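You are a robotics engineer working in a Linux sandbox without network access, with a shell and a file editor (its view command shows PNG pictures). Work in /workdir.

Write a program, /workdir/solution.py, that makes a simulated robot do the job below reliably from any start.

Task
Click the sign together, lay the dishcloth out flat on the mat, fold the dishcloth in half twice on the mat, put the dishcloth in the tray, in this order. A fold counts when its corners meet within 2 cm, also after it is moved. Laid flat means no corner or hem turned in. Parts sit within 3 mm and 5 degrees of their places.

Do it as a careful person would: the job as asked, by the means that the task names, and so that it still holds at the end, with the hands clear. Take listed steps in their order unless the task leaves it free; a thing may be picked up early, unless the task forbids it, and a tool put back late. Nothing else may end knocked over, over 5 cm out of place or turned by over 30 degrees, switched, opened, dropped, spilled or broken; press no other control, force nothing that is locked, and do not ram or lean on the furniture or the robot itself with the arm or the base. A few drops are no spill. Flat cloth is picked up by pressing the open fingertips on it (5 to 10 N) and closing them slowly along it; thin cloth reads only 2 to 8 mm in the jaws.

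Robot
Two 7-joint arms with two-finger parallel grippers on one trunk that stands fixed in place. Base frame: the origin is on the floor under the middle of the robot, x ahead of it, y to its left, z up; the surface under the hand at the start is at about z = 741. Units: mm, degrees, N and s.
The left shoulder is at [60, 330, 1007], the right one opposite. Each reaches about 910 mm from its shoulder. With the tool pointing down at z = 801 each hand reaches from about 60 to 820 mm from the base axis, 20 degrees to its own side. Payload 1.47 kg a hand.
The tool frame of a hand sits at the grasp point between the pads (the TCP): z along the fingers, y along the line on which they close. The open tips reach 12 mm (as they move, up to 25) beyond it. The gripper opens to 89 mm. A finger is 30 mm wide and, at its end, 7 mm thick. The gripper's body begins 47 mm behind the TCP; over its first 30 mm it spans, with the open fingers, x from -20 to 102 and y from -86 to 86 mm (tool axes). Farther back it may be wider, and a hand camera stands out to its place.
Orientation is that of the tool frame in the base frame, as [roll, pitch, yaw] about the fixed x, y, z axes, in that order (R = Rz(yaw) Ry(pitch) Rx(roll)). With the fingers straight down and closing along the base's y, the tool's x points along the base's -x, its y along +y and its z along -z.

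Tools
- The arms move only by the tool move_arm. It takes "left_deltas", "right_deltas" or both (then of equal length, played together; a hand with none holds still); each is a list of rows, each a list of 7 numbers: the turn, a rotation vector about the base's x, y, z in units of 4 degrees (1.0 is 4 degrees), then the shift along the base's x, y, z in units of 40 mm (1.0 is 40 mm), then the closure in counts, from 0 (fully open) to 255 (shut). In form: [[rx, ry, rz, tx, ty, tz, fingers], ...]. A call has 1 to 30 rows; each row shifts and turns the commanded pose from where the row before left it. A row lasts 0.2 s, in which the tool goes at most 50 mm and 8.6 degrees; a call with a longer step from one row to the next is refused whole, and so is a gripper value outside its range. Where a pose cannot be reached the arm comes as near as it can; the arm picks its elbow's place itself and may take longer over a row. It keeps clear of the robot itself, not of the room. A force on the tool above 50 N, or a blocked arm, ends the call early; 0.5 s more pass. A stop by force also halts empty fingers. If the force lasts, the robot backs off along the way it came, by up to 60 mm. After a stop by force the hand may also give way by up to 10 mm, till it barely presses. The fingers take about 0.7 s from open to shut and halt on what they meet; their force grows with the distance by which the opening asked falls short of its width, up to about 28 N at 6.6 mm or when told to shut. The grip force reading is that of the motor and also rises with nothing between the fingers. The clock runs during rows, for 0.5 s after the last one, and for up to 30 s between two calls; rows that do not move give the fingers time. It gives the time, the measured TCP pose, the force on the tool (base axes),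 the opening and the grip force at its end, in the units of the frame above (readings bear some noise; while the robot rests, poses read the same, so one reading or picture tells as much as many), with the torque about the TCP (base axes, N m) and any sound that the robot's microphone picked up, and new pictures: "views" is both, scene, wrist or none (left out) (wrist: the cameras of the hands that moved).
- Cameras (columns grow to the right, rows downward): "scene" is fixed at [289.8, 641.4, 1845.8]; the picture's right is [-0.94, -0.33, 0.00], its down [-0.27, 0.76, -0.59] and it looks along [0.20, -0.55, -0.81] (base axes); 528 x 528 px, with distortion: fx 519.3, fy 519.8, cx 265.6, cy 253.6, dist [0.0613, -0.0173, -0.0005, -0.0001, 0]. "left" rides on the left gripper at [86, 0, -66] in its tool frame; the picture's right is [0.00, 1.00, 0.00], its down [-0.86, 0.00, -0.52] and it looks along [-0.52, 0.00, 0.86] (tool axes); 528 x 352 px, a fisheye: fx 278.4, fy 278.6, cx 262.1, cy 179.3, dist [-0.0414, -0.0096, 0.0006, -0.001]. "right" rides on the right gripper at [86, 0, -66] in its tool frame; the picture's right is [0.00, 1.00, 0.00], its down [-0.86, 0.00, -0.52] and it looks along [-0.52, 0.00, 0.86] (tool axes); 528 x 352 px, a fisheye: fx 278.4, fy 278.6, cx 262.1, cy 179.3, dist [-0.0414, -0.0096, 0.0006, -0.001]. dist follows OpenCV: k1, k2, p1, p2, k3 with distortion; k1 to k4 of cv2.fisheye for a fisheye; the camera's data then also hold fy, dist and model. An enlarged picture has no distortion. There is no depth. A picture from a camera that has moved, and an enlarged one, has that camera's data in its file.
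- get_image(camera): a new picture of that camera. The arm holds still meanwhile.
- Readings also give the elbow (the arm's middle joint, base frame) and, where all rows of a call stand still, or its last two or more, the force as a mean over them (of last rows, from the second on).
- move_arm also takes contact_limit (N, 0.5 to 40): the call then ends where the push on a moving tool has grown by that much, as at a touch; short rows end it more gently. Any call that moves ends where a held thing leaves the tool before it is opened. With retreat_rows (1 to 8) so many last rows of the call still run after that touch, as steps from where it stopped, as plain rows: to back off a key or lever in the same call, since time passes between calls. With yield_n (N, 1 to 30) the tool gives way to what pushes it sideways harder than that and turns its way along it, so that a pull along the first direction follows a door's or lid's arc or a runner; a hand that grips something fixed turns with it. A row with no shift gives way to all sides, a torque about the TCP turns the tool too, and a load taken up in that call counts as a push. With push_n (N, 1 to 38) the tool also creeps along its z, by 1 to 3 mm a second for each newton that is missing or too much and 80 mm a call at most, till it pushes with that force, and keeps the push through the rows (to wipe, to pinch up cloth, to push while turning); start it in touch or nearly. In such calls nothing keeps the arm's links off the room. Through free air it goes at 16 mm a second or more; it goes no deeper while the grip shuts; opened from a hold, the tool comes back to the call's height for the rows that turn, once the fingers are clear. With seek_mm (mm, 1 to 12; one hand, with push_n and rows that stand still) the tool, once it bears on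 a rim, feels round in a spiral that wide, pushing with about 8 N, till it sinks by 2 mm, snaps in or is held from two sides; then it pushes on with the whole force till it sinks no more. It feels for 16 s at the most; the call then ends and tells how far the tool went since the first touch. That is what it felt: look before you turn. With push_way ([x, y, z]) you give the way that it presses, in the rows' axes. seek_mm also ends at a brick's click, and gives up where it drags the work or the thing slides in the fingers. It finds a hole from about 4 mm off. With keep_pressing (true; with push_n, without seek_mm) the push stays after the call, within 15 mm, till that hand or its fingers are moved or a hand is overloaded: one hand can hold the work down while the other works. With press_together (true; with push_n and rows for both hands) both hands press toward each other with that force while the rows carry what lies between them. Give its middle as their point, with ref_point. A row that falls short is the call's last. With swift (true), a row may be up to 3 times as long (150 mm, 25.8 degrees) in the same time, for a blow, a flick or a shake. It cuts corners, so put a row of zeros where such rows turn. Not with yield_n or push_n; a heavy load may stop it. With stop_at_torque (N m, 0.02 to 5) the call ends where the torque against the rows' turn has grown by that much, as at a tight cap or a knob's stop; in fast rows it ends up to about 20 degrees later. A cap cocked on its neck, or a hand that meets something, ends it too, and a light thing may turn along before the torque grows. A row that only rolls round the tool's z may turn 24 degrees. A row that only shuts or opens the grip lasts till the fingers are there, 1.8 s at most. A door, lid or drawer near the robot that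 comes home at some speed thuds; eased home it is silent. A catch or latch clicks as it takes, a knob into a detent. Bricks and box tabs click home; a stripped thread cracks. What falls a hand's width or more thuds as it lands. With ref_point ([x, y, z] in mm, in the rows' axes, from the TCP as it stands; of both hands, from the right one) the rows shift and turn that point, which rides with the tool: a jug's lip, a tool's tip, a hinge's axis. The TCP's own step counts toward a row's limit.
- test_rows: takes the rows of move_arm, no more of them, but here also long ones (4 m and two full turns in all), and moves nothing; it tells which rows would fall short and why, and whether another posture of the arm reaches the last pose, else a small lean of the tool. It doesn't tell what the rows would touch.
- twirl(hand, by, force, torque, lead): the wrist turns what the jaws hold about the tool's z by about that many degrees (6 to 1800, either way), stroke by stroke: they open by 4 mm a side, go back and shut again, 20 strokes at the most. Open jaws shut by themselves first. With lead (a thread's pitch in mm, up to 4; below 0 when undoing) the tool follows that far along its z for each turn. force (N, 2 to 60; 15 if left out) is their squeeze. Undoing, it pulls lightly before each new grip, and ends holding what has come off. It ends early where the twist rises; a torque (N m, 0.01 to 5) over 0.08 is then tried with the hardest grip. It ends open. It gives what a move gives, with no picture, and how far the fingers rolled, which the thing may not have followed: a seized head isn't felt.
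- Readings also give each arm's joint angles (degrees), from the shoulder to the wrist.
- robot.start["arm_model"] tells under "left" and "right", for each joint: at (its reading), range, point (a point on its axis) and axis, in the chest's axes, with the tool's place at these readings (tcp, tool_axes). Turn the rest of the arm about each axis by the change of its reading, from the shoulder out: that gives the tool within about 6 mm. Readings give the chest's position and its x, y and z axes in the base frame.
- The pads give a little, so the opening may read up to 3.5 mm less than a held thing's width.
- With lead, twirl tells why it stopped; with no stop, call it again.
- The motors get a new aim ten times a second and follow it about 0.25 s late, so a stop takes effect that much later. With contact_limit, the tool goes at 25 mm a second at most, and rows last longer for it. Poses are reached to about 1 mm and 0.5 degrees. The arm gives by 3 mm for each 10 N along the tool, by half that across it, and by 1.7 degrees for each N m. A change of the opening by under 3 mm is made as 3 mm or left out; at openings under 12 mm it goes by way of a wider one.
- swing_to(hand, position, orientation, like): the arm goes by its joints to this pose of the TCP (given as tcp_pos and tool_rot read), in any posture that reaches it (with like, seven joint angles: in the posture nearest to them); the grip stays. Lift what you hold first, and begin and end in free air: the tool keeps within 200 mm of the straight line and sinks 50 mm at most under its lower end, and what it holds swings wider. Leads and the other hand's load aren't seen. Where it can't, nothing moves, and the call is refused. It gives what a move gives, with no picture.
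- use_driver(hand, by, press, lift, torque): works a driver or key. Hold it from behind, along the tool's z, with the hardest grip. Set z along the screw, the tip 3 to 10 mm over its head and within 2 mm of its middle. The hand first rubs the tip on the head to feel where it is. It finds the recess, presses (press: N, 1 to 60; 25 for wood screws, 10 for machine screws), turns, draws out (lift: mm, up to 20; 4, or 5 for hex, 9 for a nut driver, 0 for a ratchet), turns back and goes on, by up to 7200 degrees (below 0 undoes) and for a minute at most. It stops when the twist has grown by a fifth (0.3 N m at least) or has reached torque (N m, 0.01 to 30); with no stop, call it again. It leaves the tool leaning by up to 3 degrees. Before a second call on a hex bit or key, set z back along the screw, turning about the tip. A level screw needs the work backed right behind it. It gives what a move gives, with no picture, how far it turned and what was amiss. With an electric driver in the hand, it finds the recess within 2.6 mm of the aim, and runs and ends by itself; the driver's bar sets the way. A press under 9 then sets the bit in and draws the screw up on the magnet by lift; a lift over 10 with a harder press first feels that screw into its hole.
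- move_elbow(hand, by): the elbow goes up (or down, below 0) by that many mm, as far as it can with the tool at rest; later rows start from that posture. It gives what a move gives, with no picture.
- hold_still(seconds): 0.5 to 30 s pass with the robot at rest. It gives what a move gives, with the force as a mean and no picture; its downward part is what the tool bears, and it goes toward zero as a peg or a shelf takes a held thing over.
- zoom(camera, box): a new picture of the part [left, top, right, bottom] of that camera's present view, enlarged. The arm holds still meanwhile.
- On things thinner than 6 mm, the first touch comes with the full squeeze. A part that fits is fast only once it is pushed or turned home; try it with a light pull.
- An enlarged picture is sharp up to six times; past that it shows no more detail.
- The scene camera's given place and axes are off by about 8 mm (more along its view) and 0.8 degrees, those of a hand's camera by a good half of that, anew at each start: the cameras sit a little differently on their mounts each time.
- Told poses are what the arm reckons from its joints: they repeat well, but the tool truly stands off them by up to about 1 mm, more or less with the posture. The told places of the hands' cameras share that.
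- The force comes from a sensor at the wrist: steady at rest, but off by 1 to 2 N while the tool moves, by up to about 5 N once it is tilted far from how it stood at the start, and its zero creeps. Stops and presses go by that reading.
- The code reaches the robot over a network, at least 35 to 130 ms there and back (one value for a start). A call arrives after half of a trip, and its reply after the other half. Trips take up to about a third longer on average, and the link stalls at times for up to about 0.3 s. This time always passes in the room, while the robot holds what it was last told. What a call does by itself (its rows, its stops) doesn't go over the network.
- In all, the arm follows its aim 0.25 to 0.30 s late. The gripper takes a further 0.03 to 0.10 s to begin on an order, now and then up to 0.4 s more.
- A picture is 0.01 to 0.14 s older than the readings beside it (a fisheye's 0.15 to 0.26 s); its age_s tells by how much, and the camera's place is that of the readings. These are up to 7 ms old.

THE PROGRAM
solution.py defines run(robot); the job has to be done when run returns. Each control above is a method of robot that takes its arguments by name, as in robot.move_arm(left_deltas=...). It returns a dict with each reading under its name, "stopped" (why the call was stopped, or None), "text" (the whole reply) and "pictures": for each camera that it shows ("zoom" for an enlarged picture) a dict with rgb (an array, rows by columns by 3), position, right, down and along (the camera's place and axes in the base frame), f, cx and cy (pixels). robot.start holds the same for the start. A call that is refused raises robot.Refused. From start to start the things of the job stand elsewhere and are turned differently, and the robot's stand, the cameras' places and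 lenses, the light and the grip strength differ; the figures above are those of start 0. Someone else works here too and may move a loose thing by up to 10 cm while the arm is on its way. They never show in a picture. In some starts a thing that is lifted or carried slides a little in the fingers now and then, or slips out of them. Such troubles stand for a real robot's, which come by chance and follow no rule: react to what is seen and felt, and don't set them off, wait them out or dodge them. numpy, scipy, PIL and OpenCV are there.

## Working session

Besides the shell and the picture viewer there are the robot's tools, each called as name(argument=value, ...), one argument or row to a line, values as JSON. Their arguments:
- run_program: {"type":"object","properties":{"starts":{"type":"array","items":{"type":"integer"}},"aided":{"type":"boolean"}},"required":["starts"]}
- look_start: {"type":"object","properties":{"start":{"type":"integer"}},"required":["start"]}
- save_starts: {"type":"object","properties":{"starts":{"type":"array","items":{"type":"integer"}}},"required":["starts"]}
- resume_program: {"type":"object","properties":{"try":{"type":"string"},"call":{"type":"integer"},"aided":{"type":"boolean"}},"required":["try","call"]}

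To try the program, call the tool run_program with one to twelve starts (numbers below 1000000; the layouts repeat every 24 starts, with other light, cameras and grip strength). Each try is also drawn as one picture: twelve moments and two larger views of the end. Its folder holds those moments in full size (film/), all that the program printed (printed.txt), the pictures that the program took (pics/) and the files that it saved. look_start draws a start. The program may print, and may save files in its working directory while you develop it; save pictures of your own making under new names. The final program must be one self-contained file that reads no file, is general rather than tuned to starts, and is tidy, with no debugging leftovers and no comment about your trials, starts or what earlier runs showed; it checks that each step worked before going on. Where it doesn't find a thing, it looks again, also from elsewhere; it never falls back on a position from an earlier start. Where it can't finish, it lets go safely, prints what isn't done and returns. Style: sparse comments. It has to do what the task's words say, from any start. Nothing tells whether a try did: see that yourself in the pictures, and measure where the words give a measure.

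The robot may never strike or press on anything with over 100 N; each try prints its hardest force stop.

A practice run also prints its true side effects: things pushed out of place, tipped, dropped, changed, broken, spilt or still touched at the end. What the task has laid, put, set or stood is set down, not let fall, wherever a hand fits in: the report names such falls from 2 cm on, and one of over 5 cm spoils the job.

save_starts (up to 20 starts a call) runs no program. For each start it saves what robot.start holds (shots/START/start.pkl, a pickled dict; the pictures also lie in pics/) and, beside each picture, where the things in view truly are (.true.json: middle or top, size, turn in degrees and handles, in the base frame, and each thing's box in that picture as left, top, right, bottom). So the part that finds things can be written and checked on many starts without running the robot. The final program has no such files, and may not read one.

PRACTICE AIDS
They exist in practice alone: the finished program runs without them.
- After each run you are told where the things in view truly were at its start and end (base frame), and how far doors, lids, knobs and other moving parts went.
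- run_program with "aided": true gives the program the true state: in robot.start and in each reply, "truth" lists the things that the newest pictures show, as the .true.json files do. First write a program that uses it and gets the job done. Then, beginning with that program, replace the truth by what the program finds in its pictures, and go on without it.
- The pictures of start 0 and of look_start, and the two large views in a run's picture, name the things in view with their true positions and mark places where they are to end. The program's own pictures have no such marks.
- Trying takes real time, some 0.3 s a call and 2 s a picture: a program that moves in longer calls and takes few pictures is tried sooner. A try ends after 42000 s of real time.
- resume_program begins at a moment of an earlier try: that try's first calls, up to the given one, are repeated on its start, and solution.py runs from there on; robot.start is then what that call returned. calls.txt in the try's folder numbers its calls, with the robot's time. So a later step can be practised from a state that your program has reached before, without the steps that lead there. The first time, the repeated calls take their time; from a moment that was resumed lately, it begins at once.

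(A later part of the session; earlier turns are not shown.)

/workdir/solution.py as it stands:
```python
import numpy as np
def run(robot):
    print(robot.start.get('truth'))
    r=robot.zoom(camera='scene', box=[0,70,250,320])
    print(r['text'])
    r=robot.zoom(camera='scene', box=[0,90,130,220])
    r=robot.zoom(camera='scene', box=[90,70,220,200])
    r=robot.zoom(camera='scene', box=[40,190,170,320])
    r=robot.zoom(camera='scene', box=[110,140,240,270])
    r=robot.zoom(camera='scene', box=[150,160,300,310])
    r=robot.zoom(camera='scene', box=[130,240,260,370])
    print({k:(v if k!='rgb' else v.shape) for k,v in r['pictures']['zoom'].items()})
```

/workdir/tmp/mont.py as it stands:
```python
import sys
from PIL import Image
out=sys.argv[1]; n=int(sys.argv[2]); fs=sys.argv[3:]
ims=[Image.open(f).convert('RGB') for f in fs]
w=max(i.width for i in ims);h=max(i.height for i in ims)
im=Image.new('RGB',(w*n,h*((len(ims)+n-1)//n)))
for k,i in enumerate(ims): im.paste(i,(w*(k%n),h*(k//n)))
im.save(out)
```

View /workdir/tmp/a.png

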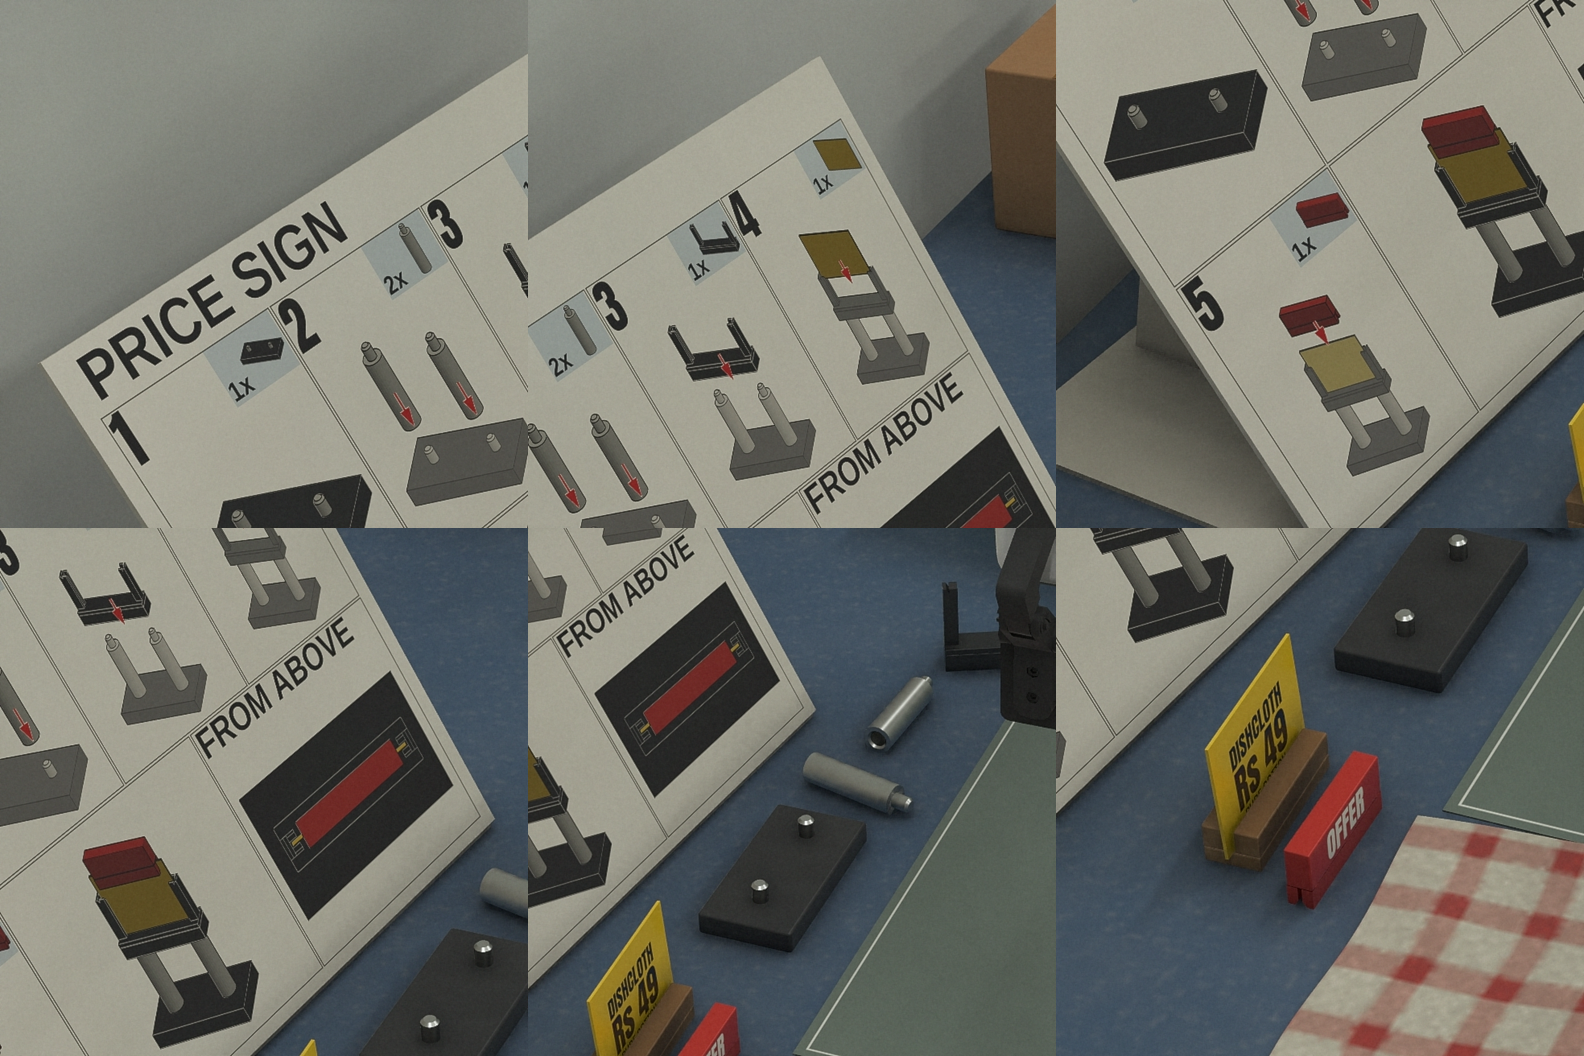

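```bash
cd /workdir; mkdir -p dev; cat > dev/base.py <<'E'
import numpy as np, cv2, pickle, time
from scipy.spatial.transform import Rotation as Rot
np.set_printoptions(precision=2, suppress=True, linewidth=200)
def unit(v):
    v=np.asarray(v,float); return v/np.linalg.norm(v)
def rotv(axis,deg): return Rot.from_rotvec(unit(axis)*np.radians(deg)).as_matrix()
def rpy(a): return Rot.from_euler('xyz',a,degrees=True).as_matrix()
def torpy(R): return Rot.from_matrix(R).as_euler('xyz',degrees=True).tolist()
DOWN=np.diag([-1.,1,-1])
def down(yaw=0,pitch=0,roll=0):
    # pitch>0: fingers point away from the camera side (outwards for yaw 0)
    return rotv([0,0,1],yaw)@rotv([0,1,0],-pitch)@rotv([1,0,0],roll)@DOWN
class Bot:
    def __init__(s,robot):
        s.r=robot; s.last=robot.start; s.grip={}; s.log=[]
        for h in ('left','right'):
            w=s.last[h+'_gripper_width']; s.grip[h]=0 if w>87 else (255 if s.last[h+'_finger_force']>5 else (89-w)/89*255)
    def pose(s,h): return np.array(s.last[h+'_tcp_pos']),rpy(s.last[h+'_tool_rot'])
    def note(s,r):
        if 'time' in r and 'left_tcp_pos' in r: s.last=r
        s.log.append(r); return r
    def rows(s,h,p,R,grip,n):
        p0,R0=s.pose(h); p=p0 if p is None else np.asarray(p,float); R=R0 if R is None else R
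        rv=Rot.from_matrix(R@R0.T).as_rotvec(degrees=True); d=p-p0
        g0=s.grip[h]; g=g0 if grip is None else grip
        return [[*(rv/n/4),*(d/n/40),float(g)] for i in range(n)]
    def need(s,h,p,R,step,turn):
        p0,R0=s.pose(h); p=p0 if p is None else np.asarray(p,float); R=R0 if R is None else R
        return int(max(1,np.ceil(np.linalg.norm(p-p0)/step),np.ceil(np.degrees(Rot.from_matrix(R@R0.T).magnitude())/turn)))
    def move(s,h,p=None,R=None,grip=None,step=30,turn=7,n=None,views='none',tail=0,**kw):
        n=n or s.need(h,p,R,step,turn)
        rows=s.rows(h,p,R,grip,n)
        if grip is not None: s.grip[h]=grip
        rows+=[[0]*6+[float(s.grip[h])]]*tail
        for i in range(0,len(rows),30):
            r=s.note(s.r.move_arm(**{h+'_deltas':rows[i:i+30]},views=views if i+30>=len(rows) else 'none',**kw))
            if r['stopped']: break
        return r
    def both(s,L,Rr,step=30,turn=7,n=None,views='none',**kw):
        n=n or max(s.need('left',L[0],L[1],step,turn),s.need('right',Rr[0],Rr[1],step,turn))
        a=s.rows('left',*L,n); b=s.rows('right',*Rr,n)
        if L[2] is not None: s.grip['left']=L[2]
        if Rr[2] is not None: s.grip['right']=Rr[2]
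        for i in range(0,n,30):
            r=s.note(s.r.move_arm(left_deltas=a[i:i+30],right_deltas=b[i:i+30],views=views if i+30>=n else 'none',**kw))
            if r['stopped']: break
        return r
    def show(s,h,tag=''):
        r=s.last; print(tag,'t',r['time'],h,r[h+'_tcp_pos'],r[h+'_tool_rot'],'F',r[h+'_ft_force'],'T',r[h+'_wrist_torque'],'w',r[h+'_gripper_width'],r[h+'_finger_force'],'q',r[h+'_joint angles'],'stop',r['stopped'])
    def extra(s):
        print('   |',' / '.join(l for l in s.last['text'].split('\n') if not l.startswith(('left_','right_','chest','time'))))
    def zoom(s,cam,P,size):
        pic=s.cam(cam); u=project(pic,np.array([P],float))[0]; d=np.linalg.norm(np.array(P)-pic['position']); H,W=(528,528) if cam=='scene' else (352,528)
        hw=size/2/d*pic['f']; hw=min(hw,H/2-1)
        u=np.clip(u,hw,[W-hw,H-hw])
        r=s.r.zoom(camera=cam,box=[int(u[0]-hw),int(u[1]-hw),int(u[0]+hw),int(u[1]+hw)]); s.log.append(r); return r['pictures']['zoom']
    def cam(s,c):
        if not hasattr(s,'p0'):
            s.p0=dict(s.r.start['pictures'])
        if c not in s.p0: s.p0[c]=s.r.get_image(camera=c)['pictures'][c]
        pic=dict(s.p0[c])
        if c!='scene':
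            p,R=s.pose(c); pic['position']=p+R@[86,0,-66]; pic['right']=R@[0,1,0]; pic['down']=R@[-.8567,0,-.5158]; pic['along']=R@[-.5158,0,.8567]
        return pic
    def truth(s,name):
        for r in s.log[::-1]+[s.r.start]:
            t=[t for t in r.get('truth') or [] if t['name']==name]
            if t: return t
    def save(s,name='log.pkl'): pickle.dump([s.r.start]+s.log,open(name,'wb'))
def project(pic,P):
    Q=(np.asarray(P,float)-pic['position'])@np.array([pic['right'],pic['down'],pic['along']]).T
    m=pic.get('model'); 
    if m=='fisheye':
        r=np.hypot(Q[...,0],Q[...,1])+1e-9; th=np.arctan2(r,Q[...,2]); k=pic['dist']
        d=th*(1+k[0]*th**2+k[1]*th**4+k[2]*th**6+k[3]*th**8); x=Q[...,0]*d/r; y=Q[...,1]*d/r
    else:
        x=Q[...,0]/Q[...,2]; y=Q[...,1]/Q[...,2]
        if m=='radial':
            k1,k2,p1,p2,k3=pic['dist']; r2=x*x+y*y; d=1+k1*r2+k2*r2**2+k3*r2**3
            x,y=x*d+2*p1*x*y+p2*(r2+2*x*x),y*d+p1*(r2+2*y*y)+2*p2*x*y
    return np.stack([pic['f']*x+pic['cx'],pic.get('fy',pic['f'])*y+pic['cy']],-1)
E
cat > dev/e1.py <<'E'
def run(robot):
    import os
    print(os.getcwd(), os.listdir('.'), os.path.exists('/workdir/dev'), os.cpu_count())
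    b=Bot(robot)
    t0=time.time()
    b.move('left',[450,330,1000],down(0)); b.show('left'); b.extra()
    print('real',time.time()-t0); t0=time.time()
    b.move('right',[600,-50,860],down(0),views='wrist'); b.show('right'); b.extra()
    print('real',time.time()-t0); t0=time.time()
    b.zoom('right',[665,-50,750],140)
    print('real',time.time()-t0); t0=time.time()
    b.zoom('scene',[600,-50,920],300)
    b.move('right',[600,-180,860],down(0),grip=255,views='wrist'); b.show('right')
    b.zoom('right',[660,-185,750],170)
    b.zoom('scene',[600,-180,920],300)
    b.move('right',[560,-310,880],down(0),grip=0,views='wrist'); b.show('right')
    b.zoom('right',[620,-316,770],130)
    b.move('right',[600,-50,860],down(0),grip=255)
    b.move('right',[600,-50,773],down(0),tail=2); b.show('right')
    b.move('right',[640,-50,773],down(0),step=2,contact_limit=15,views='both'); b.show('right'); b.extra()
    print(b.truth('sign foot'))
    b.move('right',[590,-50,773],down(0),tail=2); b.show('right')
    b.move('right',[590,-50,750],down(0),step=2,contact_limit=4); b.show('right'); b.extra()
    b.move('right',[590,-50,900],down(0),grip=0,views='both'); b.show('right')
    print(b.truth('sign foot'))
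    b.save()
E
cat > mk.sh <<'E'
#!/bin/bash
cat /workdir/dev/base.py /workdir/dev/$1.py > /workdir/solution.py
E
chmod +x mk.sh; ./mk.sh e1
```

```text
(no output)
```

run_program(
  starts=[3],
  aided=true,
)

```text
start 3: the program ran to its end; ended at 24 s after 15 calls; force stops 0; side effects: none; picture: runs/004_start3/film.png
truly, at the start (base frame, mm): card frame middle [620.0, -316.0, 769.0], turned -156.0 degrees; offer card middle [679.0, 107.0, 778.0], turned -88.0 degrees; header clip middle [637.0, 122.0, 755.0], turned -90.0 degrees; sign post middle [657.0, -143.0, 749.0], turned 165.0 degrees; sign post middle [663.0, -226.0, 749.0], turned -94.0 degrees; dishcloth middle [408.0, 213.0, 740.0], its own corners [[218.0, 345.0, 702.0], [217.0, 64.0, 725.0], [614.0, 88.0, 741.0], [593.0, 368.0, 741.0]], 100% lying open; mat top [440.0, -150.0, 741.0], turned -90.0 degrees; show tray top [544.0, -545.0, 744.0], turned -101.0 degrees; tray middle [544.0, -545.0, 771.0], turned -101.0 degrees; card block middle [677.0, 107.0, 750.0], turned -88.0 degrees; sign foot middle [665.0, -50.0, 752.0], turned -90.0 degrees; leaflet middle [838.0, -18.0, 873.0], turned -98.0 degrees
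truly, at the end (base frame, mm): card frame middle [620.0, -316.0, 769.0], turned -156.0 degrees; offer card middle [679.0, 107.0, 778.0], turned -88.0 degrees; header clip middle [637.0, 122.0, 755.0], turned -90.0 degrees; sign post middle [657.0, -143.0, 749.0], turned 165.0 degrees; sign post middle [663.0, -226.0, 749.0], turned -94.0 degrees; dishcloth middle [408.0, 213.0, 740.0], its own corners [[218.0, 345.0, 702.0], [217.0, 64.0, 725.0], [614.0, 88.0, 741.0], [593.0, 368.0, 741.0]], 100% lying open; mat top [440.0, -150.0, 741.0], turned -90.0 degrees; show tray top [544.0, -545.0, 744.0], turned -101.0 degrees; sign foot middle [681.0, -49.0, 752.0], turned -90.0 degrees; card block middle [677.0, 107.0, 750.0], turned -88.0 degrees; leaflet middle [838.0, -18.0, 873.0], turned -98.0 degrees
, 'pics'] True 2
 t 2.2 left [449.5, 329.8, 999.9] [-180.0, 0.1, 179.9] F [0.0, -0.3, 0.3] T [0.04, 0.0, 0.0] w 88.8 0.1 q [20.5, -17.6, -18.4, 128.5, -5.8, 68.2, -175.0] stop None
   | left joints allow a turn about the tool's z of: [0.0, -360.0]
real 1.2327024936676025
 t 4.9 right [601.2, -50.8, 859.0] [-180.0, -0.2, 179.8] F [0.0, -0.4, -0.4] T [0.04, 0.01, 0.0] w 88.8 0.1 q [162.6, -54.6, -113.8, 86.4, -51.1, 73.1, -124.6] stop None
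   | right joints allow a turn about the tool's z of: [310.0, -50.0]
real 2.042964220046997
real 0.43303704261779785
 t 7.4 right [600.0, -178.2, 860.4] [-179.9, 0.2, -179.7] F [0.0, -0.3, -0.3] T [0.04, 0.0, 0.0] w 0.0 22.7 q [141.0, -49.6, -108.8, 100.4, -50.7, 68.9, -133.4] stop None
 t 9.8 right [559.8, -311.1, 880.2] [179.8, 0.0, -180.0] F [-0.3, 0.0, -0.6] T [-0.01, -0.03, 0.01] w 88.8 0.0 q [113.2, -44.1, -98.4, 114.3, -48.1, 67.1, -144.9] stop None
 t 13.8 right [599.7, -49.8, 772.7] [179.9, 0.4, 179.9] F [0.1, 0.0, -0.1] T [0.0, 0.02, 0.0] w 0.0 22.8 q [164.3, -60.4, -120.0, 89.6, -56.9, 64.1, -121.7] stop None
 t 18.6 right [638.2, -48.8, 773.8] [-179.9, -0.3, 180.0] F [-4.4, -0.8, 1.9] T [0.01, 0.01, -0.01] w 0.0 22.2 q [169.3, -65.1, -121.2, 77.3, -56.3, 68.8, -127.1] stop None
   | right joints allow a turn about the tool's z of: [300.0, -50.0]
[{'name': 'sign foot', 'centre': [681.0, -49.0, 752.0], 'size': [110.0, 55.0, 25.0], 'yaw': -90.0, 'tilt': 0, 'foot_top_z': [740.0, 765.0]}]
 t 20.0 right [591.5, -51.3, 772.1] [-180.0, 0.2, -180.0] F [0.0, -0.3, -0.2] T [0.04, 0.02, 0.0] w 0.0 22.3 q [162.9, -60.4, -118.8, 91.7, -57.9, 64.2, -120.5] stop None
 t 22.0 right [591.4, -50.5, 764.7] [-180.0, 0.2, -180.0] F [-0.3, -0.5, 0.7] T [0.04, -0.01, 0.01] w 0.0 22.6 q [163.7, -60.5, -120.1, 91.6, -57.7, 63.2, -120.6] stop stopped in row 7 (right hand): the force on the tool changed by as much as was asked; the commanded pose now lies on the row's line, as far along as the tool got
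   | right joints allow a turn about the tool's z of: [300.0, -60.0] / stopped in row 7 (right hand): the force on the tool changed by as much as was asked; the commanded pose now lies on the row's line, as far along as the tool got
 t 23.5 right [590.2, -50.3, 900.0] [179.9, 0.0, -180.0] F [-0.1, -0.4, -0.3] T [0.04, -0.01, 0.0] w 88.8 0.1 q [160.4, -51.6, -109.5, 86.8, -49.3, 76.9, -124.6] stop None
[{'name': 'sign foot', 'centre': [681.0, -49.0, 752.0], 'size': [110.0, 55.0, 25.0], 'yaw': -90.0, 'tilt': 0, 'foot_top_z': [740.0, 765.0]}]
```

```bash
cd /workdir; R=runs/004_start3; ls $R $R/pics | tr '\n' ' '; head -c 600 $R/printed.txt; cat $R/calls.txt; python3 tmp/mont.py tmp/a.png 3 $(ls $R/pics/*zoom*.png) $R/pics/002_right.png
```

```text
runs/004_start3: calls.txt film film.png log.pkl pics printed.txt solution.py  runs/004_start3/pics: 000_left.json 000_left.png 000_right.json 000_right.png 000_scene.json 000_scene.png 002_right.json 002_right.png 003_zoom.json 003_zoom.png 004_zoom.json 004_zoom.png 006_right.json 006_right.png 007_zoom.json 007_zoom.png 008_zoom.json 008_zoom.png 009_right.json 009_right.png 010_zoom.json 010_zoom.png 014_right.json 014_right.png 014_scene.json 014_scene.png 017_right.json 017_right.png 017_scene.json 017_scene.png /workdir/runs/004_start3 ['.link', 'solution.py', 'printed.txt', 'pics'] True 2
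 t 2.2 left [449.5, 329.8, 999.9] [-180.0, 0.1, 179.9] F [0.0, -0.3, 0.3] T [0.04, 0.0, 0.0] w 88.8 0.1 q [20.5, -17.6, -18.4, 128.5, -5.8, 68.2, -175.0] stop None
   | left joints allow a turn about the tool's z of: [0.0, -360.0]
real 1.2327024936676025
 t 4.9 right [601.2, -50.8, 859.0] [-180.0, -0.2, 179.8] F [0.0, -0.4, -0.4] T [0.04, 0.01, 0.0] w 88.8 0.1 q [162.6, -54.6, -113.8, 86.4, -51.1, 73.1, -124.6] stop None
   | right joints allow a turn about the tool's z of: [310.0, -50.0]
real 2.042964220046997
rea1 2.2 s move_arm
2 4.9 s move_arm
3 5.0 s zoom
4 5.1 s zoom
5 7.4 s move_arm
6 7.5 s zoom
7 7.5 s zoom
8 9.8 s move_arm
9 9.9 s zoom
10 12.3 s move_arm
11 13.8 s move_arm
12 18.6 s move_arm
13 20.0 s move_arm
14 22.0 s move_arm
15 23.5 s move_arm
```

View /workdir/tmp/a.png

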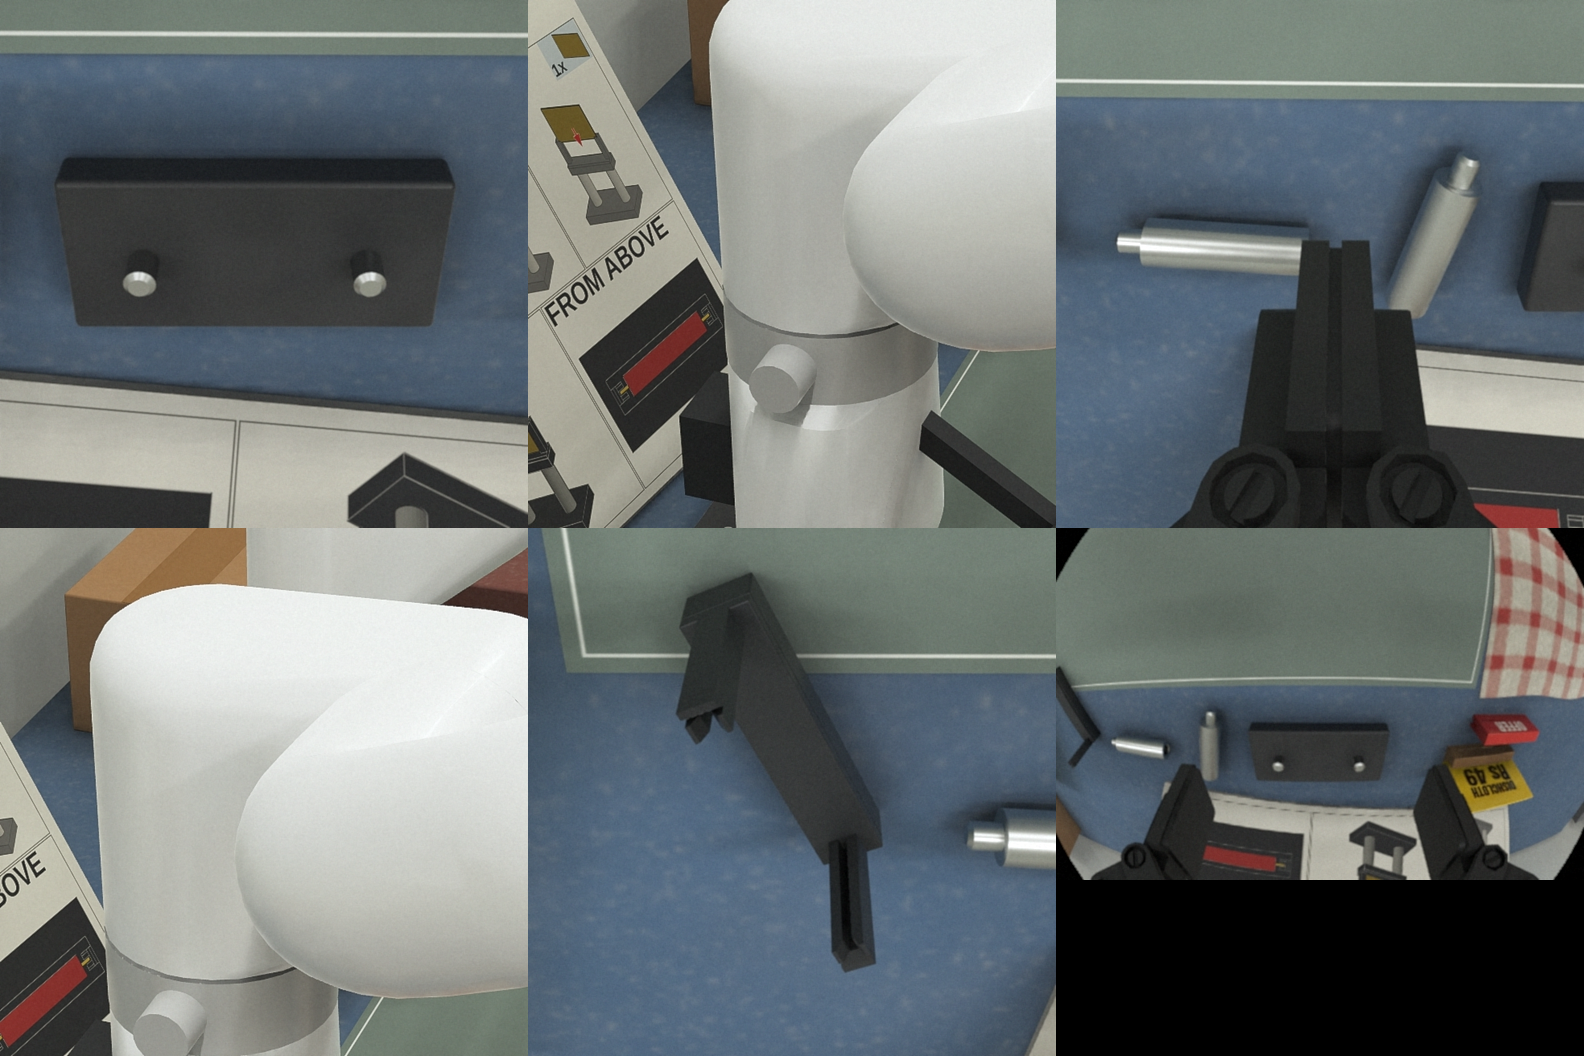

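```bash
cd /workdir; cat > dev/patch1.py <<'E'
import re
s=open('/workdir/dev/base.py').read()
s=s.replace("s.r=robot; s.last=robot.start; s.grip={}; s.log=[]","s.r=robot; s.last=robot.start; s.grip={}; s.log=[]; s.cmd={h:s.pose(h) for h in ('left','right')}\n        s.kin={h:Kin(pickle.load(open('/workdir/shots/0/start.pkl','rb')),h) for h in ('left','right')}")
s=s.replace("p0,R0=s.pose(h); p=p0 if","p0,R0=s.cmd[h]; p=p0 if")
s=s.replace("""        g0=s.grip[h]; g=g0""","""        s.cmd[h]=(p,R)
        g0=s.grip[h]; g=g0""")
s=s.replace("""            if r['stopped']: break
        return r
    def both""","""            if r['stopped']: break
        if r['stopped'] or 'push_n' in kw or 'yield_n' in kw: s.cmd[h]=s.pose(h)
        return r
    def swing(s,h,p,R,like=None):
        q=s.kin[h].solve(p,R)[0] if like is None else like
        r=s.note(s.r.swing_to(hand=h,position=list(map(float,p)),orientation=torpy(R),like=list(map(float,q)))); s.cmd[h]=(np.array(p,float),R); return r
    def both""")
s=s.replace("""            if r['stopped']: break
        return r
    def show""","""            if r['stopped']: break
        if r['stopped'] or 'push_n' in kw:
            for h in s.cmd: s.cmd[h]=s.pose(h)
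        return r
    def show""")
s+='''
class Kin:
    def __init__(s,st,h):
        m=st['arm_model'][h]; s.q0=np.array(m['at']); s.lim=np.array(m['range']); c=np.array(st['chest position'])
        s.pt=np.array(m['point'])+c; s.ax=np.array([unit(a) for a in m['axis']]); s.p0=np.array(m['tcp'])+c
        u,_,v=np.linalg.svd(np.array(m['tool_axes']).T); s.R0=u@v; s.h=h
        s.K=np.array([np.cross(np.eye(3),a) for a in s.ax]); s.K2=s.K@s.K
    def fk(s,q):
        d=np.radians(np.asarray(q)-s.q0); E=np.eye(3)+np.sin(d)[:,None,None]*s.K+(1-np.cos(d))[:,None,None]*s.K2
        R=np.eye(3); t=np.zeros(3); P=np.empty((7,3)); A=np.empty((7,3))
        for i in range(7):
            P[i]=R@s.pt[i]+t; A[i]=R@s.ax[i]; R=R@E[i]; t=P[i]-R@s.pt[i]
        return R@s.p0+t,R@s.R0,P,A
    def ik(s,p,R,q,it=60):
        q=np.array(q,float)
        for _ in range(it):
            pp,RR,P,A=s.fk(q); e=np.r_[p-pp,200*Rot.from_matrix(R@RR.T).as_rotvec()]; n=np.linalg.norm(e)
            if n<.2: break
            J=np.vstack([np.cross(A,pp-P).T,200*A.T]); e=e*min(1,80/n)
            q=np.clip(q+np.degrees(J.T@np.linalg.solve(J@J.T+25*np.eye(6),e)),s.lim[:,0]+2,s.lim[:,1]-2)
        return q,n
    def solve(s,p,R):
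        p=np.asarray(p,float); d=p-s.pt[0]; az=np.degrees(np.arctan2(d[1],d[0]))*s.ax[0,2]; best=None
        for q7 in (0,120,-120):
            q,n=s.ik(p,R,[az,10,0,100,0,70,q7])
            c=n+0.01*(abs(q[2])+abs(q[4]))
            if best is None or c<best[2]: best=(q,n,c)
        return best[:2]
'''
open('/workdir/dev/base.py','w').write(s)
E
python3 dev/patch1.py; cat > tmp/t.py <<'E'
exec(open('/workdir/dev/base.py').read())
st=pickle.load(open('/workdir/shots/0/start.pkl','rb'))
for h in ('left','right'):
    k=Kin(st,h)
    p,R,P,A=k.fk(np.zeros(7)); print(h,p,R,P,A,sep='\n')
    for s in (1,2,3):
        s2=pickle.load(open(f'/workdir/shots/{s}/start.pkl','rb')); print(k.fk(s2[h+'_joint angles'])[0]-s2[h+'_tcp_pos'],s2[h+'_joint angles'])
    for yaw in (0,90,180,-90):
        print(yaw,k.solve([500,0,850],down(yaw)))
E
python3 tmp/t.py
```

```text
left
[ -40.79  330.12 1888.97]
[[-1. -0.  0.]
 [ 0. -1.  0.]
 [ 0.  0.  1.]]
[[  60.1   330.   1006.8 ]
 [  60.1   330.   1006.8 ]
 [  60.07  329.98 1299.76]
 [ 112.63  330.   1299.77]
 [  35.13  329.95 1642.22]
 [  35.13  329.95 1642.22]
 [ -40.88  330.05 1739.17]]
[[ 0.  0. -1.]
 [ 0.  1.  0.]
 [-0. -0. -1.]
 [-0.  1.  0.]
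 [-0.  0. -1.]
 [ 0.  1.  0.]
 [-0. -0. -1.]]
[0.1  0.4  0.05] [-80.7, -23.2, 62.2, 114.8, 20.9, 77.4, 154.7]
[ 0.33 -0.03  0.25] [37.0, -23.7, -16.0, 124.6, -6.6, 78.3, -156.4]
[-0.01  0.18 -0.85] [32.2, -6.0, -2.4, 112.1, -0.3, 73.9, -150.1]
0 (array([  35.17,   22.66,    1.9 ,  107.26,   -0.95,   50.09, -142.48]), np.float64(0.15613545592507655))
90 (array([ 32.68,  22.74,   4.66, 107.2 ,  -2.34,  50.15, -51.53]), np.float64(0.011244602963779165))
180 (array([ 39.75,  22.73,  -3.18, 107.17,   1.6 ,  50.14,  35.79]), np.float64(0.0018609823480476055))
-90 (array([ 37.37,  22.67,  -0.55, 107.22,   0.28,  50.1 , 126.68]), np.float64(0.038271162042943854))
right
[ -41.05 -329.98 1889.08]
[[-1.  0. -0.]
 [-0. -1. -0.]
 [-0. -0.  1.]]
[[  60.1  -330.   1006.8 ]
 [  60.1  -330.   1006.8 ]
 [  60.11 -329.95 1299.77]
 [ 112.6  -329.95 1299.78]
 [  35.02 -330.05 1642.3 ]
 [  35.02 -330.05 1642.3 ]
 [ -41.04 -330.01 1739.28]]
[[ 0.  0.  1.]
 [ 0.  1.  0.]
 [-0.  0.  1.]
 [-0.  1.  0.]
 [-0. -0.  1.]
 [-0.  1.  0.]
 [-0. -0.  1.]]
[ 0.49 -0.35 -0.06] [30.4, -4.8, 0.0, 111.3, 0.0, 73.6, -149.6]
[ 0.33 -0.46  0.15] [-12.0, 8.3, -30.5, 95.0, 4.3, 77.8, 136.9]
[ 0.35 -0.25 -0.41] [107.5, -41.4, -87.5, 105.0, -41.9, 80.3, -150.6]
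0 (array([  35.16,   22.67,    1.9 ,  107.26,   -0.95,   50.1 , -142.47]), np.float64(0.1564716482521373))
90 (array([ 37.37,  22.65,  -0.55, 107.26,   0.27,  50.1 , 126.69]), np.float64(0.0383107058960265))
180 (array([ 39.75,  22.69,  -3.18, 107.24,   1.6 ,  50.13,  35.79]), np.float64(0.0018657430965617464))
-90 (array([ 32.67,  22.73,   4.65, 107.22,  -2.34,  50.15, -51.54]), np.float64(0.011212691851148895))
```

```bash
cd /workdir; cat > dev/e2.py <<'E'
def tip(w): return 12+13*np.sqrt(max(0,1-(w/89)**2))
def pinch(b,h,xy,R,w=50,F=7,n=14):
    g=255*(1-w/89)
    b.move(h,[*xy,800],R,grip=g,tail=1); b.show(h,'above')
    b.move(h,[*xy,741+tip(w)+6],R)
    b.move(h,push_n=F,n=6); b.show(h,'pressed'); b.extra()
    rows=[[0]*6+[g+(255-g)*(i+1)/n] for i in range(n)]+[[0]*6+[255]]*3
    b.note(b.r.move_arm(**{h+'_deltas':rows},push_n=F,views='none')); b.grip[h]=255; b.cmd[h]=(b.pose(h)[0],R); b.show(h,'closed'); b.extra()
def cl(b):
    t=b.truth('dishcloth')[0]; print('cloth',t['own_corners'],t['lies_open'],t['top_z'],{k:v for k,v in t.items() if k not in ('name','centre','corners','own_corners','lies_open','top_z')})
def run(robot):
    b=Bot(robot)
    t0=time.time()
    b.swing('right',[450,-100,1000],down(180)); b.show('right'); b.extra()
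    b.swing('left',[450,330,1000],down(180)); b.show('left'); b.extra()
    print('real',time.time()-t0); t0=time.time()
    for p in ([500,300,900],[501,300,900],[503,300,900],[503,300.5,900],[400,200,850],[600,400,850]):
        b.move('left',p,down(180)); b.show('left',p)
    b.move('left',tail=2); b.show('left')
    b.move('right',[480,150,860],down(-90,30))
    pinch(b,'left',[563,345],down(180),w=40)
    print('real',time.time()-t0); t0=time.time()
    b.zoom('scene',[563,345,760],200); b.zoom('right',[563,345,760],200)
    b.move('left',[563,345,800],step=10,views='both'); b.show('left'); cl(b)
    b.zoom('scene',[563,345,760],200); b.zoom('right',[563,345,760],200);  b.zoom('left',[563,345,780],100)
    b.move('left',[563,345,900],step=10,views='both'); b.show('left'); cl(b)
    b.zoom('scene',[563,345,800],400)
    print('real',time.time()-t0); t0=time.time()
    b.move('left',[563,345,770],step=10,views='both'); b.show('left'); cl(b)
    b.move('left',grip=120,tail=2); b.move('left',[563,345,900],views='both'); cl(b)
    b.zoom('scene',[563,345,760],200)
    b.save()
E
./mk.sh e2
```

```text
(no output)
```

run_program(
  starts=[3],
  aided=true,
)

```text
start 3: the program ran to its end; ended at 40 s after 26 calls; force stops 0; side effects: none; picture: runs/005_start3/film.png
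truly, at the start (base frame, mm): card frame middle [620.0, -316.0, 769.0], turned -156.0 degrees; offer card middle [679.0, 107.0, 778.0], turned -88.0 degrees; header clip middle [637.0, 122.0, 755.0], turned -90.0 degrees; sign post middle [657.0, -143.0, 749.0], turned 165.0 degrees; sign post middle [663.0, -226.0, 749.0], turned -94.0 degrees; dishcloth middle [408.0, 213.0, 740.0], its own corners [[218.0, 345.0, 702.0], [217.0, 64.0, 725.0], [614.0, 88.0, 741.0], [593.0, 368.0, 741.0]], 100% lying open; mat top [440.0, -150.0, 741.0], turned -90.0 degrees; show tray top [544.0, -545.0, 744.0], turned -101.0 degrees; tray middle [544.0, -545.0, 771.0], turned -101.0 degrees; card block middle [677.0, 107.0, 750.0], turned -88.0 degrees; sign foot middle [665.0, -50.0, 752.0], turned -90.0 degrees; leaflet middle [838.0, -18.0, 873.0], turned -98.0 degrees
truly, at the end (base frame, mm): card frame middle [620.0, -316.0, 769.0], turned -156.0 degrees; offer card middle [679.0, 107.0, 778.0], turned -88.0 degrees; header clip middle [637.0, 122.0, 755.0], turned -90.0 degrees; sign post middle [657.0, -143.0, 749.0], turned 165.0 degrees; sign post middle [663.0, -226.0, 749.0], turned -94.0 degrees; dishcloth middle [445.0, 255.0, 743.0], its own corners [[236.0, 385.0, 741.0], [260.0, 105.0, 741.0], [655.0, 168.0, 741.0], [609.0, 351.0, 741.0]], 90% lying open; mat top [440.0, -150.0, 741.0], turned -90.0 degrees; card block middle [677.0, 107.0, 750.0], turned -88.0 degrees; sign foot middle [665.0, -50.0, 752.0], turned -90.0 degrees; leaflet middle [838.0, -18.0, 873.0], turned -98.0 degrees
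, 0.1, 51.2, 3.6] stop None
[503, 300, 900] t 10.8 left [503.3, 299.8, 899.5] [179.9, 0.0, -0.1] F [0.2, 0.0, 0.1] T [0.0, 0.02, 0.0] w 88.8 0.2 q [2.6, 0.0, 1.2, 128.7, 0.1, 51.3, 3.6] stop None
[503, 300.5, 900] t 11.6 left [502.9, 300.9, 899.5] [179.9, 0.0, -0.1] F [-0.2, 0.2, 0.0] T [-0.03, -0.03, 0.0] w 88.8 0.0 q [2.6, -0.1, 1.2, 128.8, 0.1, 51.3, 3.5] stop None
[400, 200, 850] t 13.4 left [399.5, 199.6, 850.6] [180.0, -0.1, -0.1] F [0.0, -0.1, 0.2] T [0.02, 0.0, 0.0] w 88.8 0.1 q [10.7, -9.6, 10.5, 148.4, 2.6, 40.9, 19.0] stop None
[600, 400, 850] t 15.9 left [600.2, 399.4, 850.4] [179.8, 0.1, -0.1] F [-0.1, -0.3, 0.3] T [0.04, -0.03, 0.0] w 88.8 0.0 q [-5.1, 21.8, -2.5, 108.5, 1.5, 49.8, -8.6] stop None
 t 17.1 left [599.5, 399.6, 850.2] [179.8, 0.0, -0.1] F [-0.3, 0.0, 0.1] T [0.0, -0.05, 0.0] w 88.8 0.1 q [-5.1, 21.7, -2.5, 108.7, 1.5, 49.6, -8.5] stop None
above t 21.9 left [562.5, 344.7, 800.0] [179.8, -0.1, 0.0] F [-0.4, 0.0, -0.1] T [0.0, -0.05, 0.0] w 40.3 0.0 q [-0.7, 20.2, -1.0, 120.7, 0.8, 39.0, -2.3] stop None
pressed t 24.4 left [564.3, 344.8, 765.5] [179.7, -0.4, 0.0] F [-1.1, 0.4, 6.6] T [-0.1, -0.02, -0.01] w 40.3 0.8 q [-0.9, 24.7, -0.8, 121.1, 1.2, 33.9, -2.6] stop None
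   | left joints allow a turn about the tool's z of: [210.0, -180.0]
closed t 28.8 left [565.1, 344.6, 766.0] [179.8, -0.4, -0.2] F [-0.9, 0.0, 8.1] T [-0.1, 0.03, 0.0] w 2.9 20.6 q [-0.9, 24.7, -0.8, 120.9, 1.0, 34.0, -2.7] stop None
   | left joints allow a turn about the tool's z of: [210.0, -180.0]
real 21.364408493041992
 t 30.3 left [560.9, 345.1, 795.6] [180.0, 0.1, -0.1] F [-0.1, 0.3, -0.3] T [-0.06, -0.01, 0.01] w 2.9 19.6 q [-0.7, 20.6, -1.1, 121.0, 0.7, 38.5, -2.3] stop None
cloth [[214.0, 348.0, 707.0], [226.0, 68.0, 738.0], [626.0, 113.0, 741.0], [587.0, 355.0, 771.0]] 0.98 786.0 {}
 t 33.1 left [560.9, 345.4, 896.2] [180.0, 0.1, -0.1] F [-0.2, 0.1, -0.4] T [-0.03, -0.03, 0.01] w 2.9 19.9 q [-0.6, 10.4, -1.2, 116.3, 0.3, 53.4, -2.0] stop None
cloth [[232.0, 384.0, 741.0], [262.0, 104.0, 741.0], [651.0, 185.0, 741.0], [587.0, 356.0, 871.0]] 0.86 887.0 {}
real 17.294882774353027
 t 36.3 left [561.3, 345.3, 767.1] [179.9, 0.1, -0.1] F [-0.8, 0.1, 3.3] T [0.0, 0.04, 0.0] w 2.9 19.4 q [-0.9, 24.3, -0.9, 121.3, 0.9, 34.6, -2.5] stop None
cloth [[232.0, 384.0, 741.0], [262.0, 104.0, 741.0], [654.0, 177.0, 741.0], [587.0, 356.0, 742.0]] 0.89 772.0 {}
cloth [[236.0, 385.0, 741.0], [260.0, 105.0, 741.0], [655.0, 168.0, 741.0], [609.0, 351.0, 741.0]] 0.9 775.0 {}
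```

```bash
cd /workdir; R=runs/005_start3; head -7 $R/printed.txt; python3 tmp/mont.py tmp/a.png 4 $(ls $R/pics/*zoom*.png)
```

```text
 t 4.3 right [449.5, -99.4, 1000.2] [179.7, 0.2, 0.1] F [-0.1, -0.2, -0.2] T [0.02, 0.0, 0.0] w 88.8 0.0 q [36.9, -4.1, -6.0, 116.0, -0.6, 68.4, 31.0] stop None
   | 
 t 8.0 left [449.7, 330.3, 1000.2] [180.0, 0.0, 0.0] F [0.1, 0.2, 0.0] T [-0.01, 0.0, -0.01] w 88.8 0.2 q [1.0, -16.6, -1.0, 128.5, -0.3, 68.1, 0.2] stop None
   | 
real 3.884464979171753
[500, 300, 900] t 9.3 left [500.1, 299.5, 900.6] [179.9, 0.0, -0.1] F [0.0, 0.0, 0.6] T [-0.01, 0.0, 0.0] w 88.8 0.0 q [2.7, -0.6, 1.3, 129.2, 0.1, 51.4, 3.7] stop None
[501, 300, 900] t 10.1 left [501.0, 300.2, 899.6] [179.9, 0.0, -0.1] F [0.1, 0.0, 0.1] T [0.0, 0.02, 0.0] w 88.8 0.1 q [2.6, -0.5, 1.2, 129.2, 0.1, 51.2, 3.6] stop None
```

View /workdir/tmp/a.png

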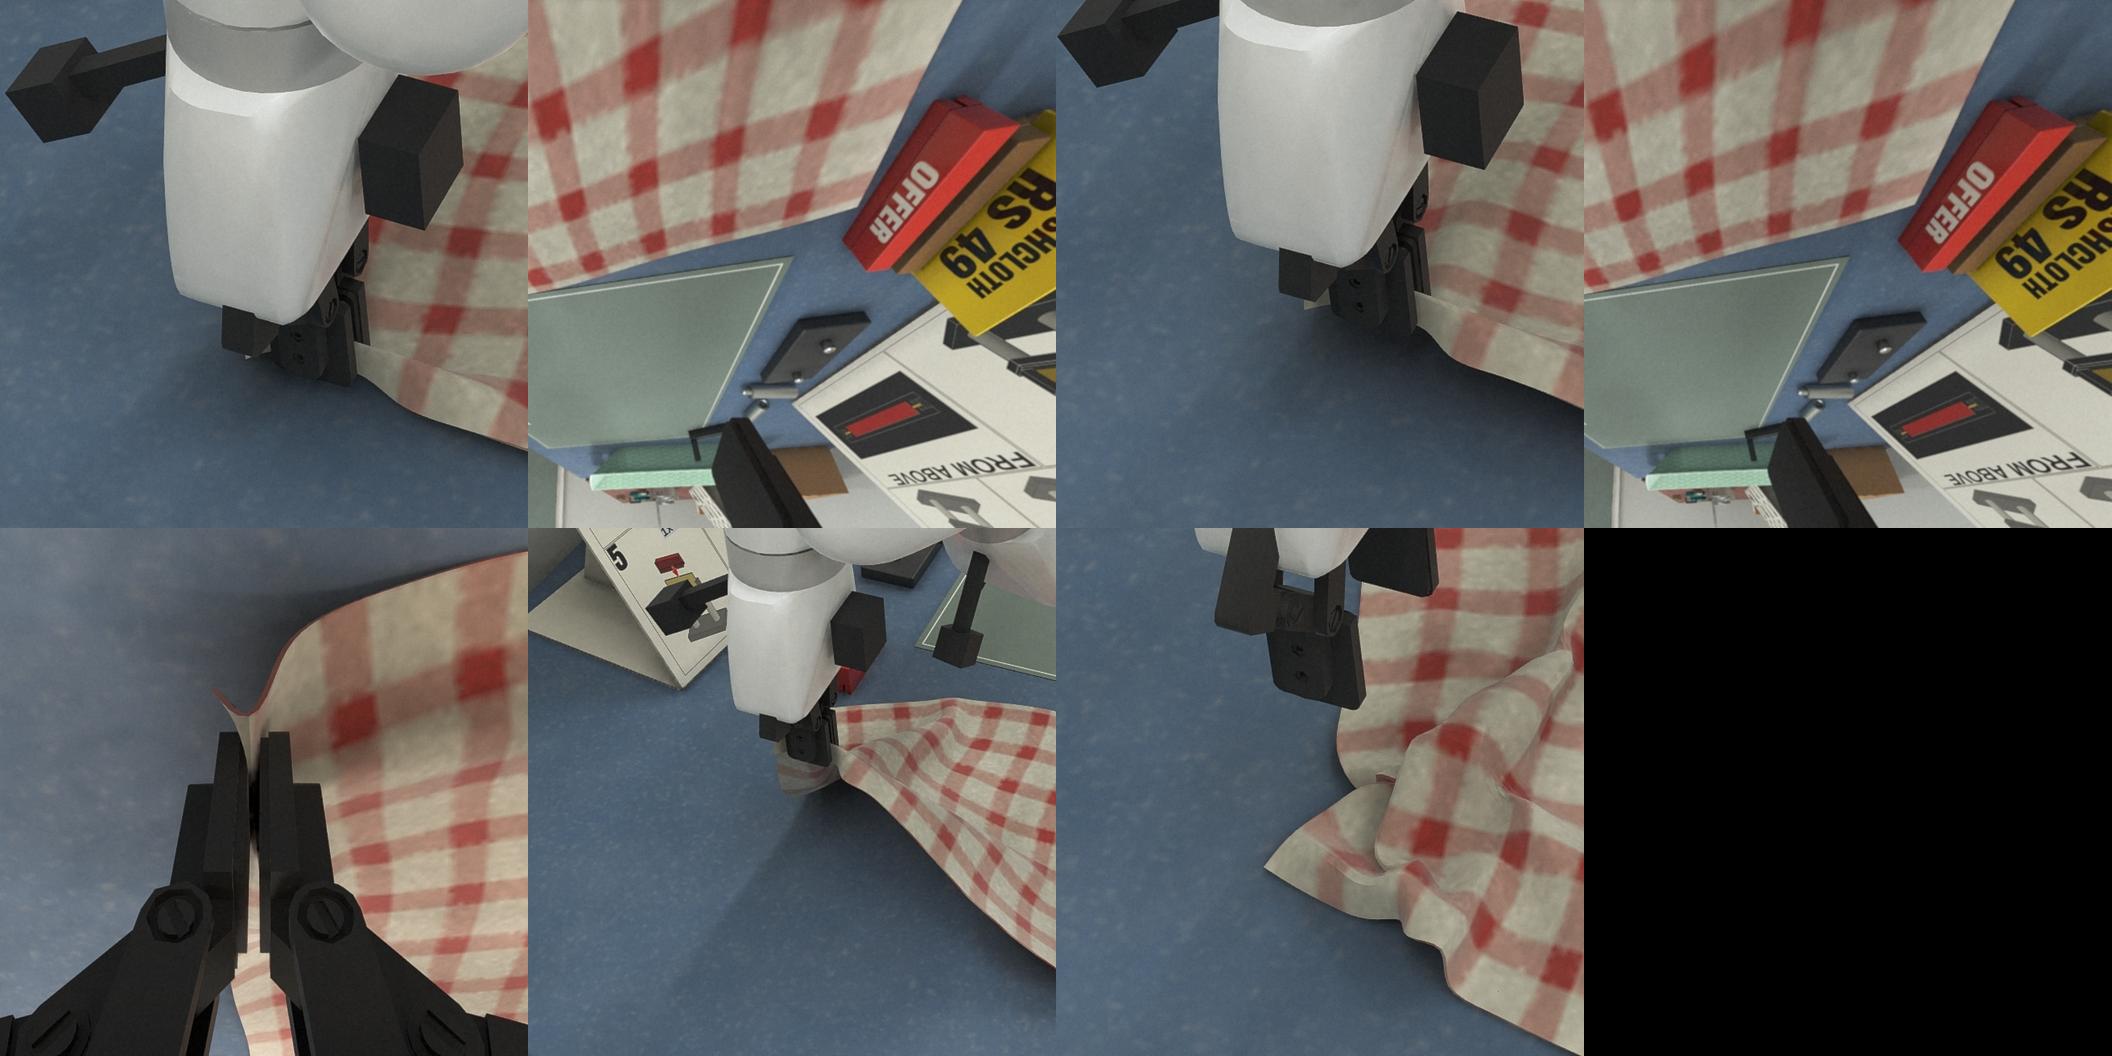

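```bash
cd /workdir; cat >> dev/base.py <<'E'
def tip(w): return 12+13*np.sqrt(max(0,1-(w/89)**2))
def gr(w): return float(np.clip(255*(1-w/89),0,255))
def path(b,**tr):
    # tr: hand -> list of (p,R,grip) poses, one per row
    kw={k:v for k,v in tr.items() if k not in('left','right')}; rows={}
    for h in('left','right'):
        if h in tr:
            rows[h]=[]
            for p,R,g in tr[h]:
                rows[h]+=b.rows(h,p,R,g,1)
                if g is not None: b.grip[h]=g
    n=len(next(iter(rows.values()))); views=kw.pop('views','none')
    for i in range(0,n,30):
        r=b.note(b.r.move_arm(**{h+'_deltas':v[i:i+30] for h,v in rows.items()},views=views if i+30>=n else 'none',**kw))
        if r['stopped']: print('STOP',r['stopped']); break
    if r['stopped'] or 'push_n' in kw:
        for h in rows: b.cmd[h]=(b.pose(h)[0],b.cmd[h][1] if not r['stopped'] else b.pose(h)[1])
    return r
def pinch(b,h,xy,R,w=40,F=7,n=10,z=741):
    g=gr(w); t=R[:,2]; P=np.array([*xy,z])
    b.move(h,P-t*(tip(w)+40),R,grip=g,tail=1)
    b.move(h,P-t*(tip(w)+5),R)
    path(b,**{h:[(None,None,g)]*5+[(None,None,g+(255-g)*(i+1)/n) for i in range(n)]+[(None,None,255)]*2},push_n=F)
    print('pinch',h,b.last[h+'_tcp_pos'],b.last[h+'_ft_force'],'w',b.last[h+'_gripper_width'])
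def cl(b,tag=''):
    t=b.truth('dishcloth')[0]; print(tag,'t',b.last['time'],'cloth',[[int(v) for v in c] for c in t['own_corners']],t['lies_open'],t['top_z'],'w',b.last['left_gripper_width'],b.last['right_gripper_width'],{k:v for k,v in t.items() if k not in ('name','centre','corners','own_corners','lies_open','top_z','box')})
    return np.array(t['own_corners'])
def snap(b,tag='',P=None,size=600):
    r=b.r.get_image(camera='scene'); b.log.append(r)
    if P is not None: b.zoom('scene',P,size)
    return cl(b,tag)
E
cat > dev/e3.py <<'E'
def run(robot):
    b=Bot(robot)
    M=np.array(b.truth('mat')[0]['top'])
    b.swing('right',[350,-100,900],down(180)); b.swing('left',[500,450,1000],down(180))
    C=snap(b,'start',M+[0,200,0],800)
    e=unit((C[2]-C[1])[:2]); nrm=np.array([-e[1],e[0]])
    p=C[2,:2]-e*335+nrm*22
    R=down(90)
    b.move('right',[*p,800],R); b.move('right',[*p,759]); b.move('right',push_n=6,n=5); b.show('right')
    q=np.array([M[0]-50,M[1]+10]); z=b.pose('right')[0][2]
    b.move('right',[*(p+q)/2,z],rotv([0,0,1],15)@R,step=15,push_n=6); b.show('right'); snap(b,'half',M+[0,200,0],800)
    b.move('right',[*q,b.pose('right')[0][2]],rotv([0,0,1],30)@R,step=15,push_n=6); b.show('right')
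    b.move('right',[*q,900]); b.move('right',[350,-250,900])
    C=snap(b,'drag',M+[0,200,0],800)
    b.save()
E
./mk.sh e3
```

```text
(no output)
```

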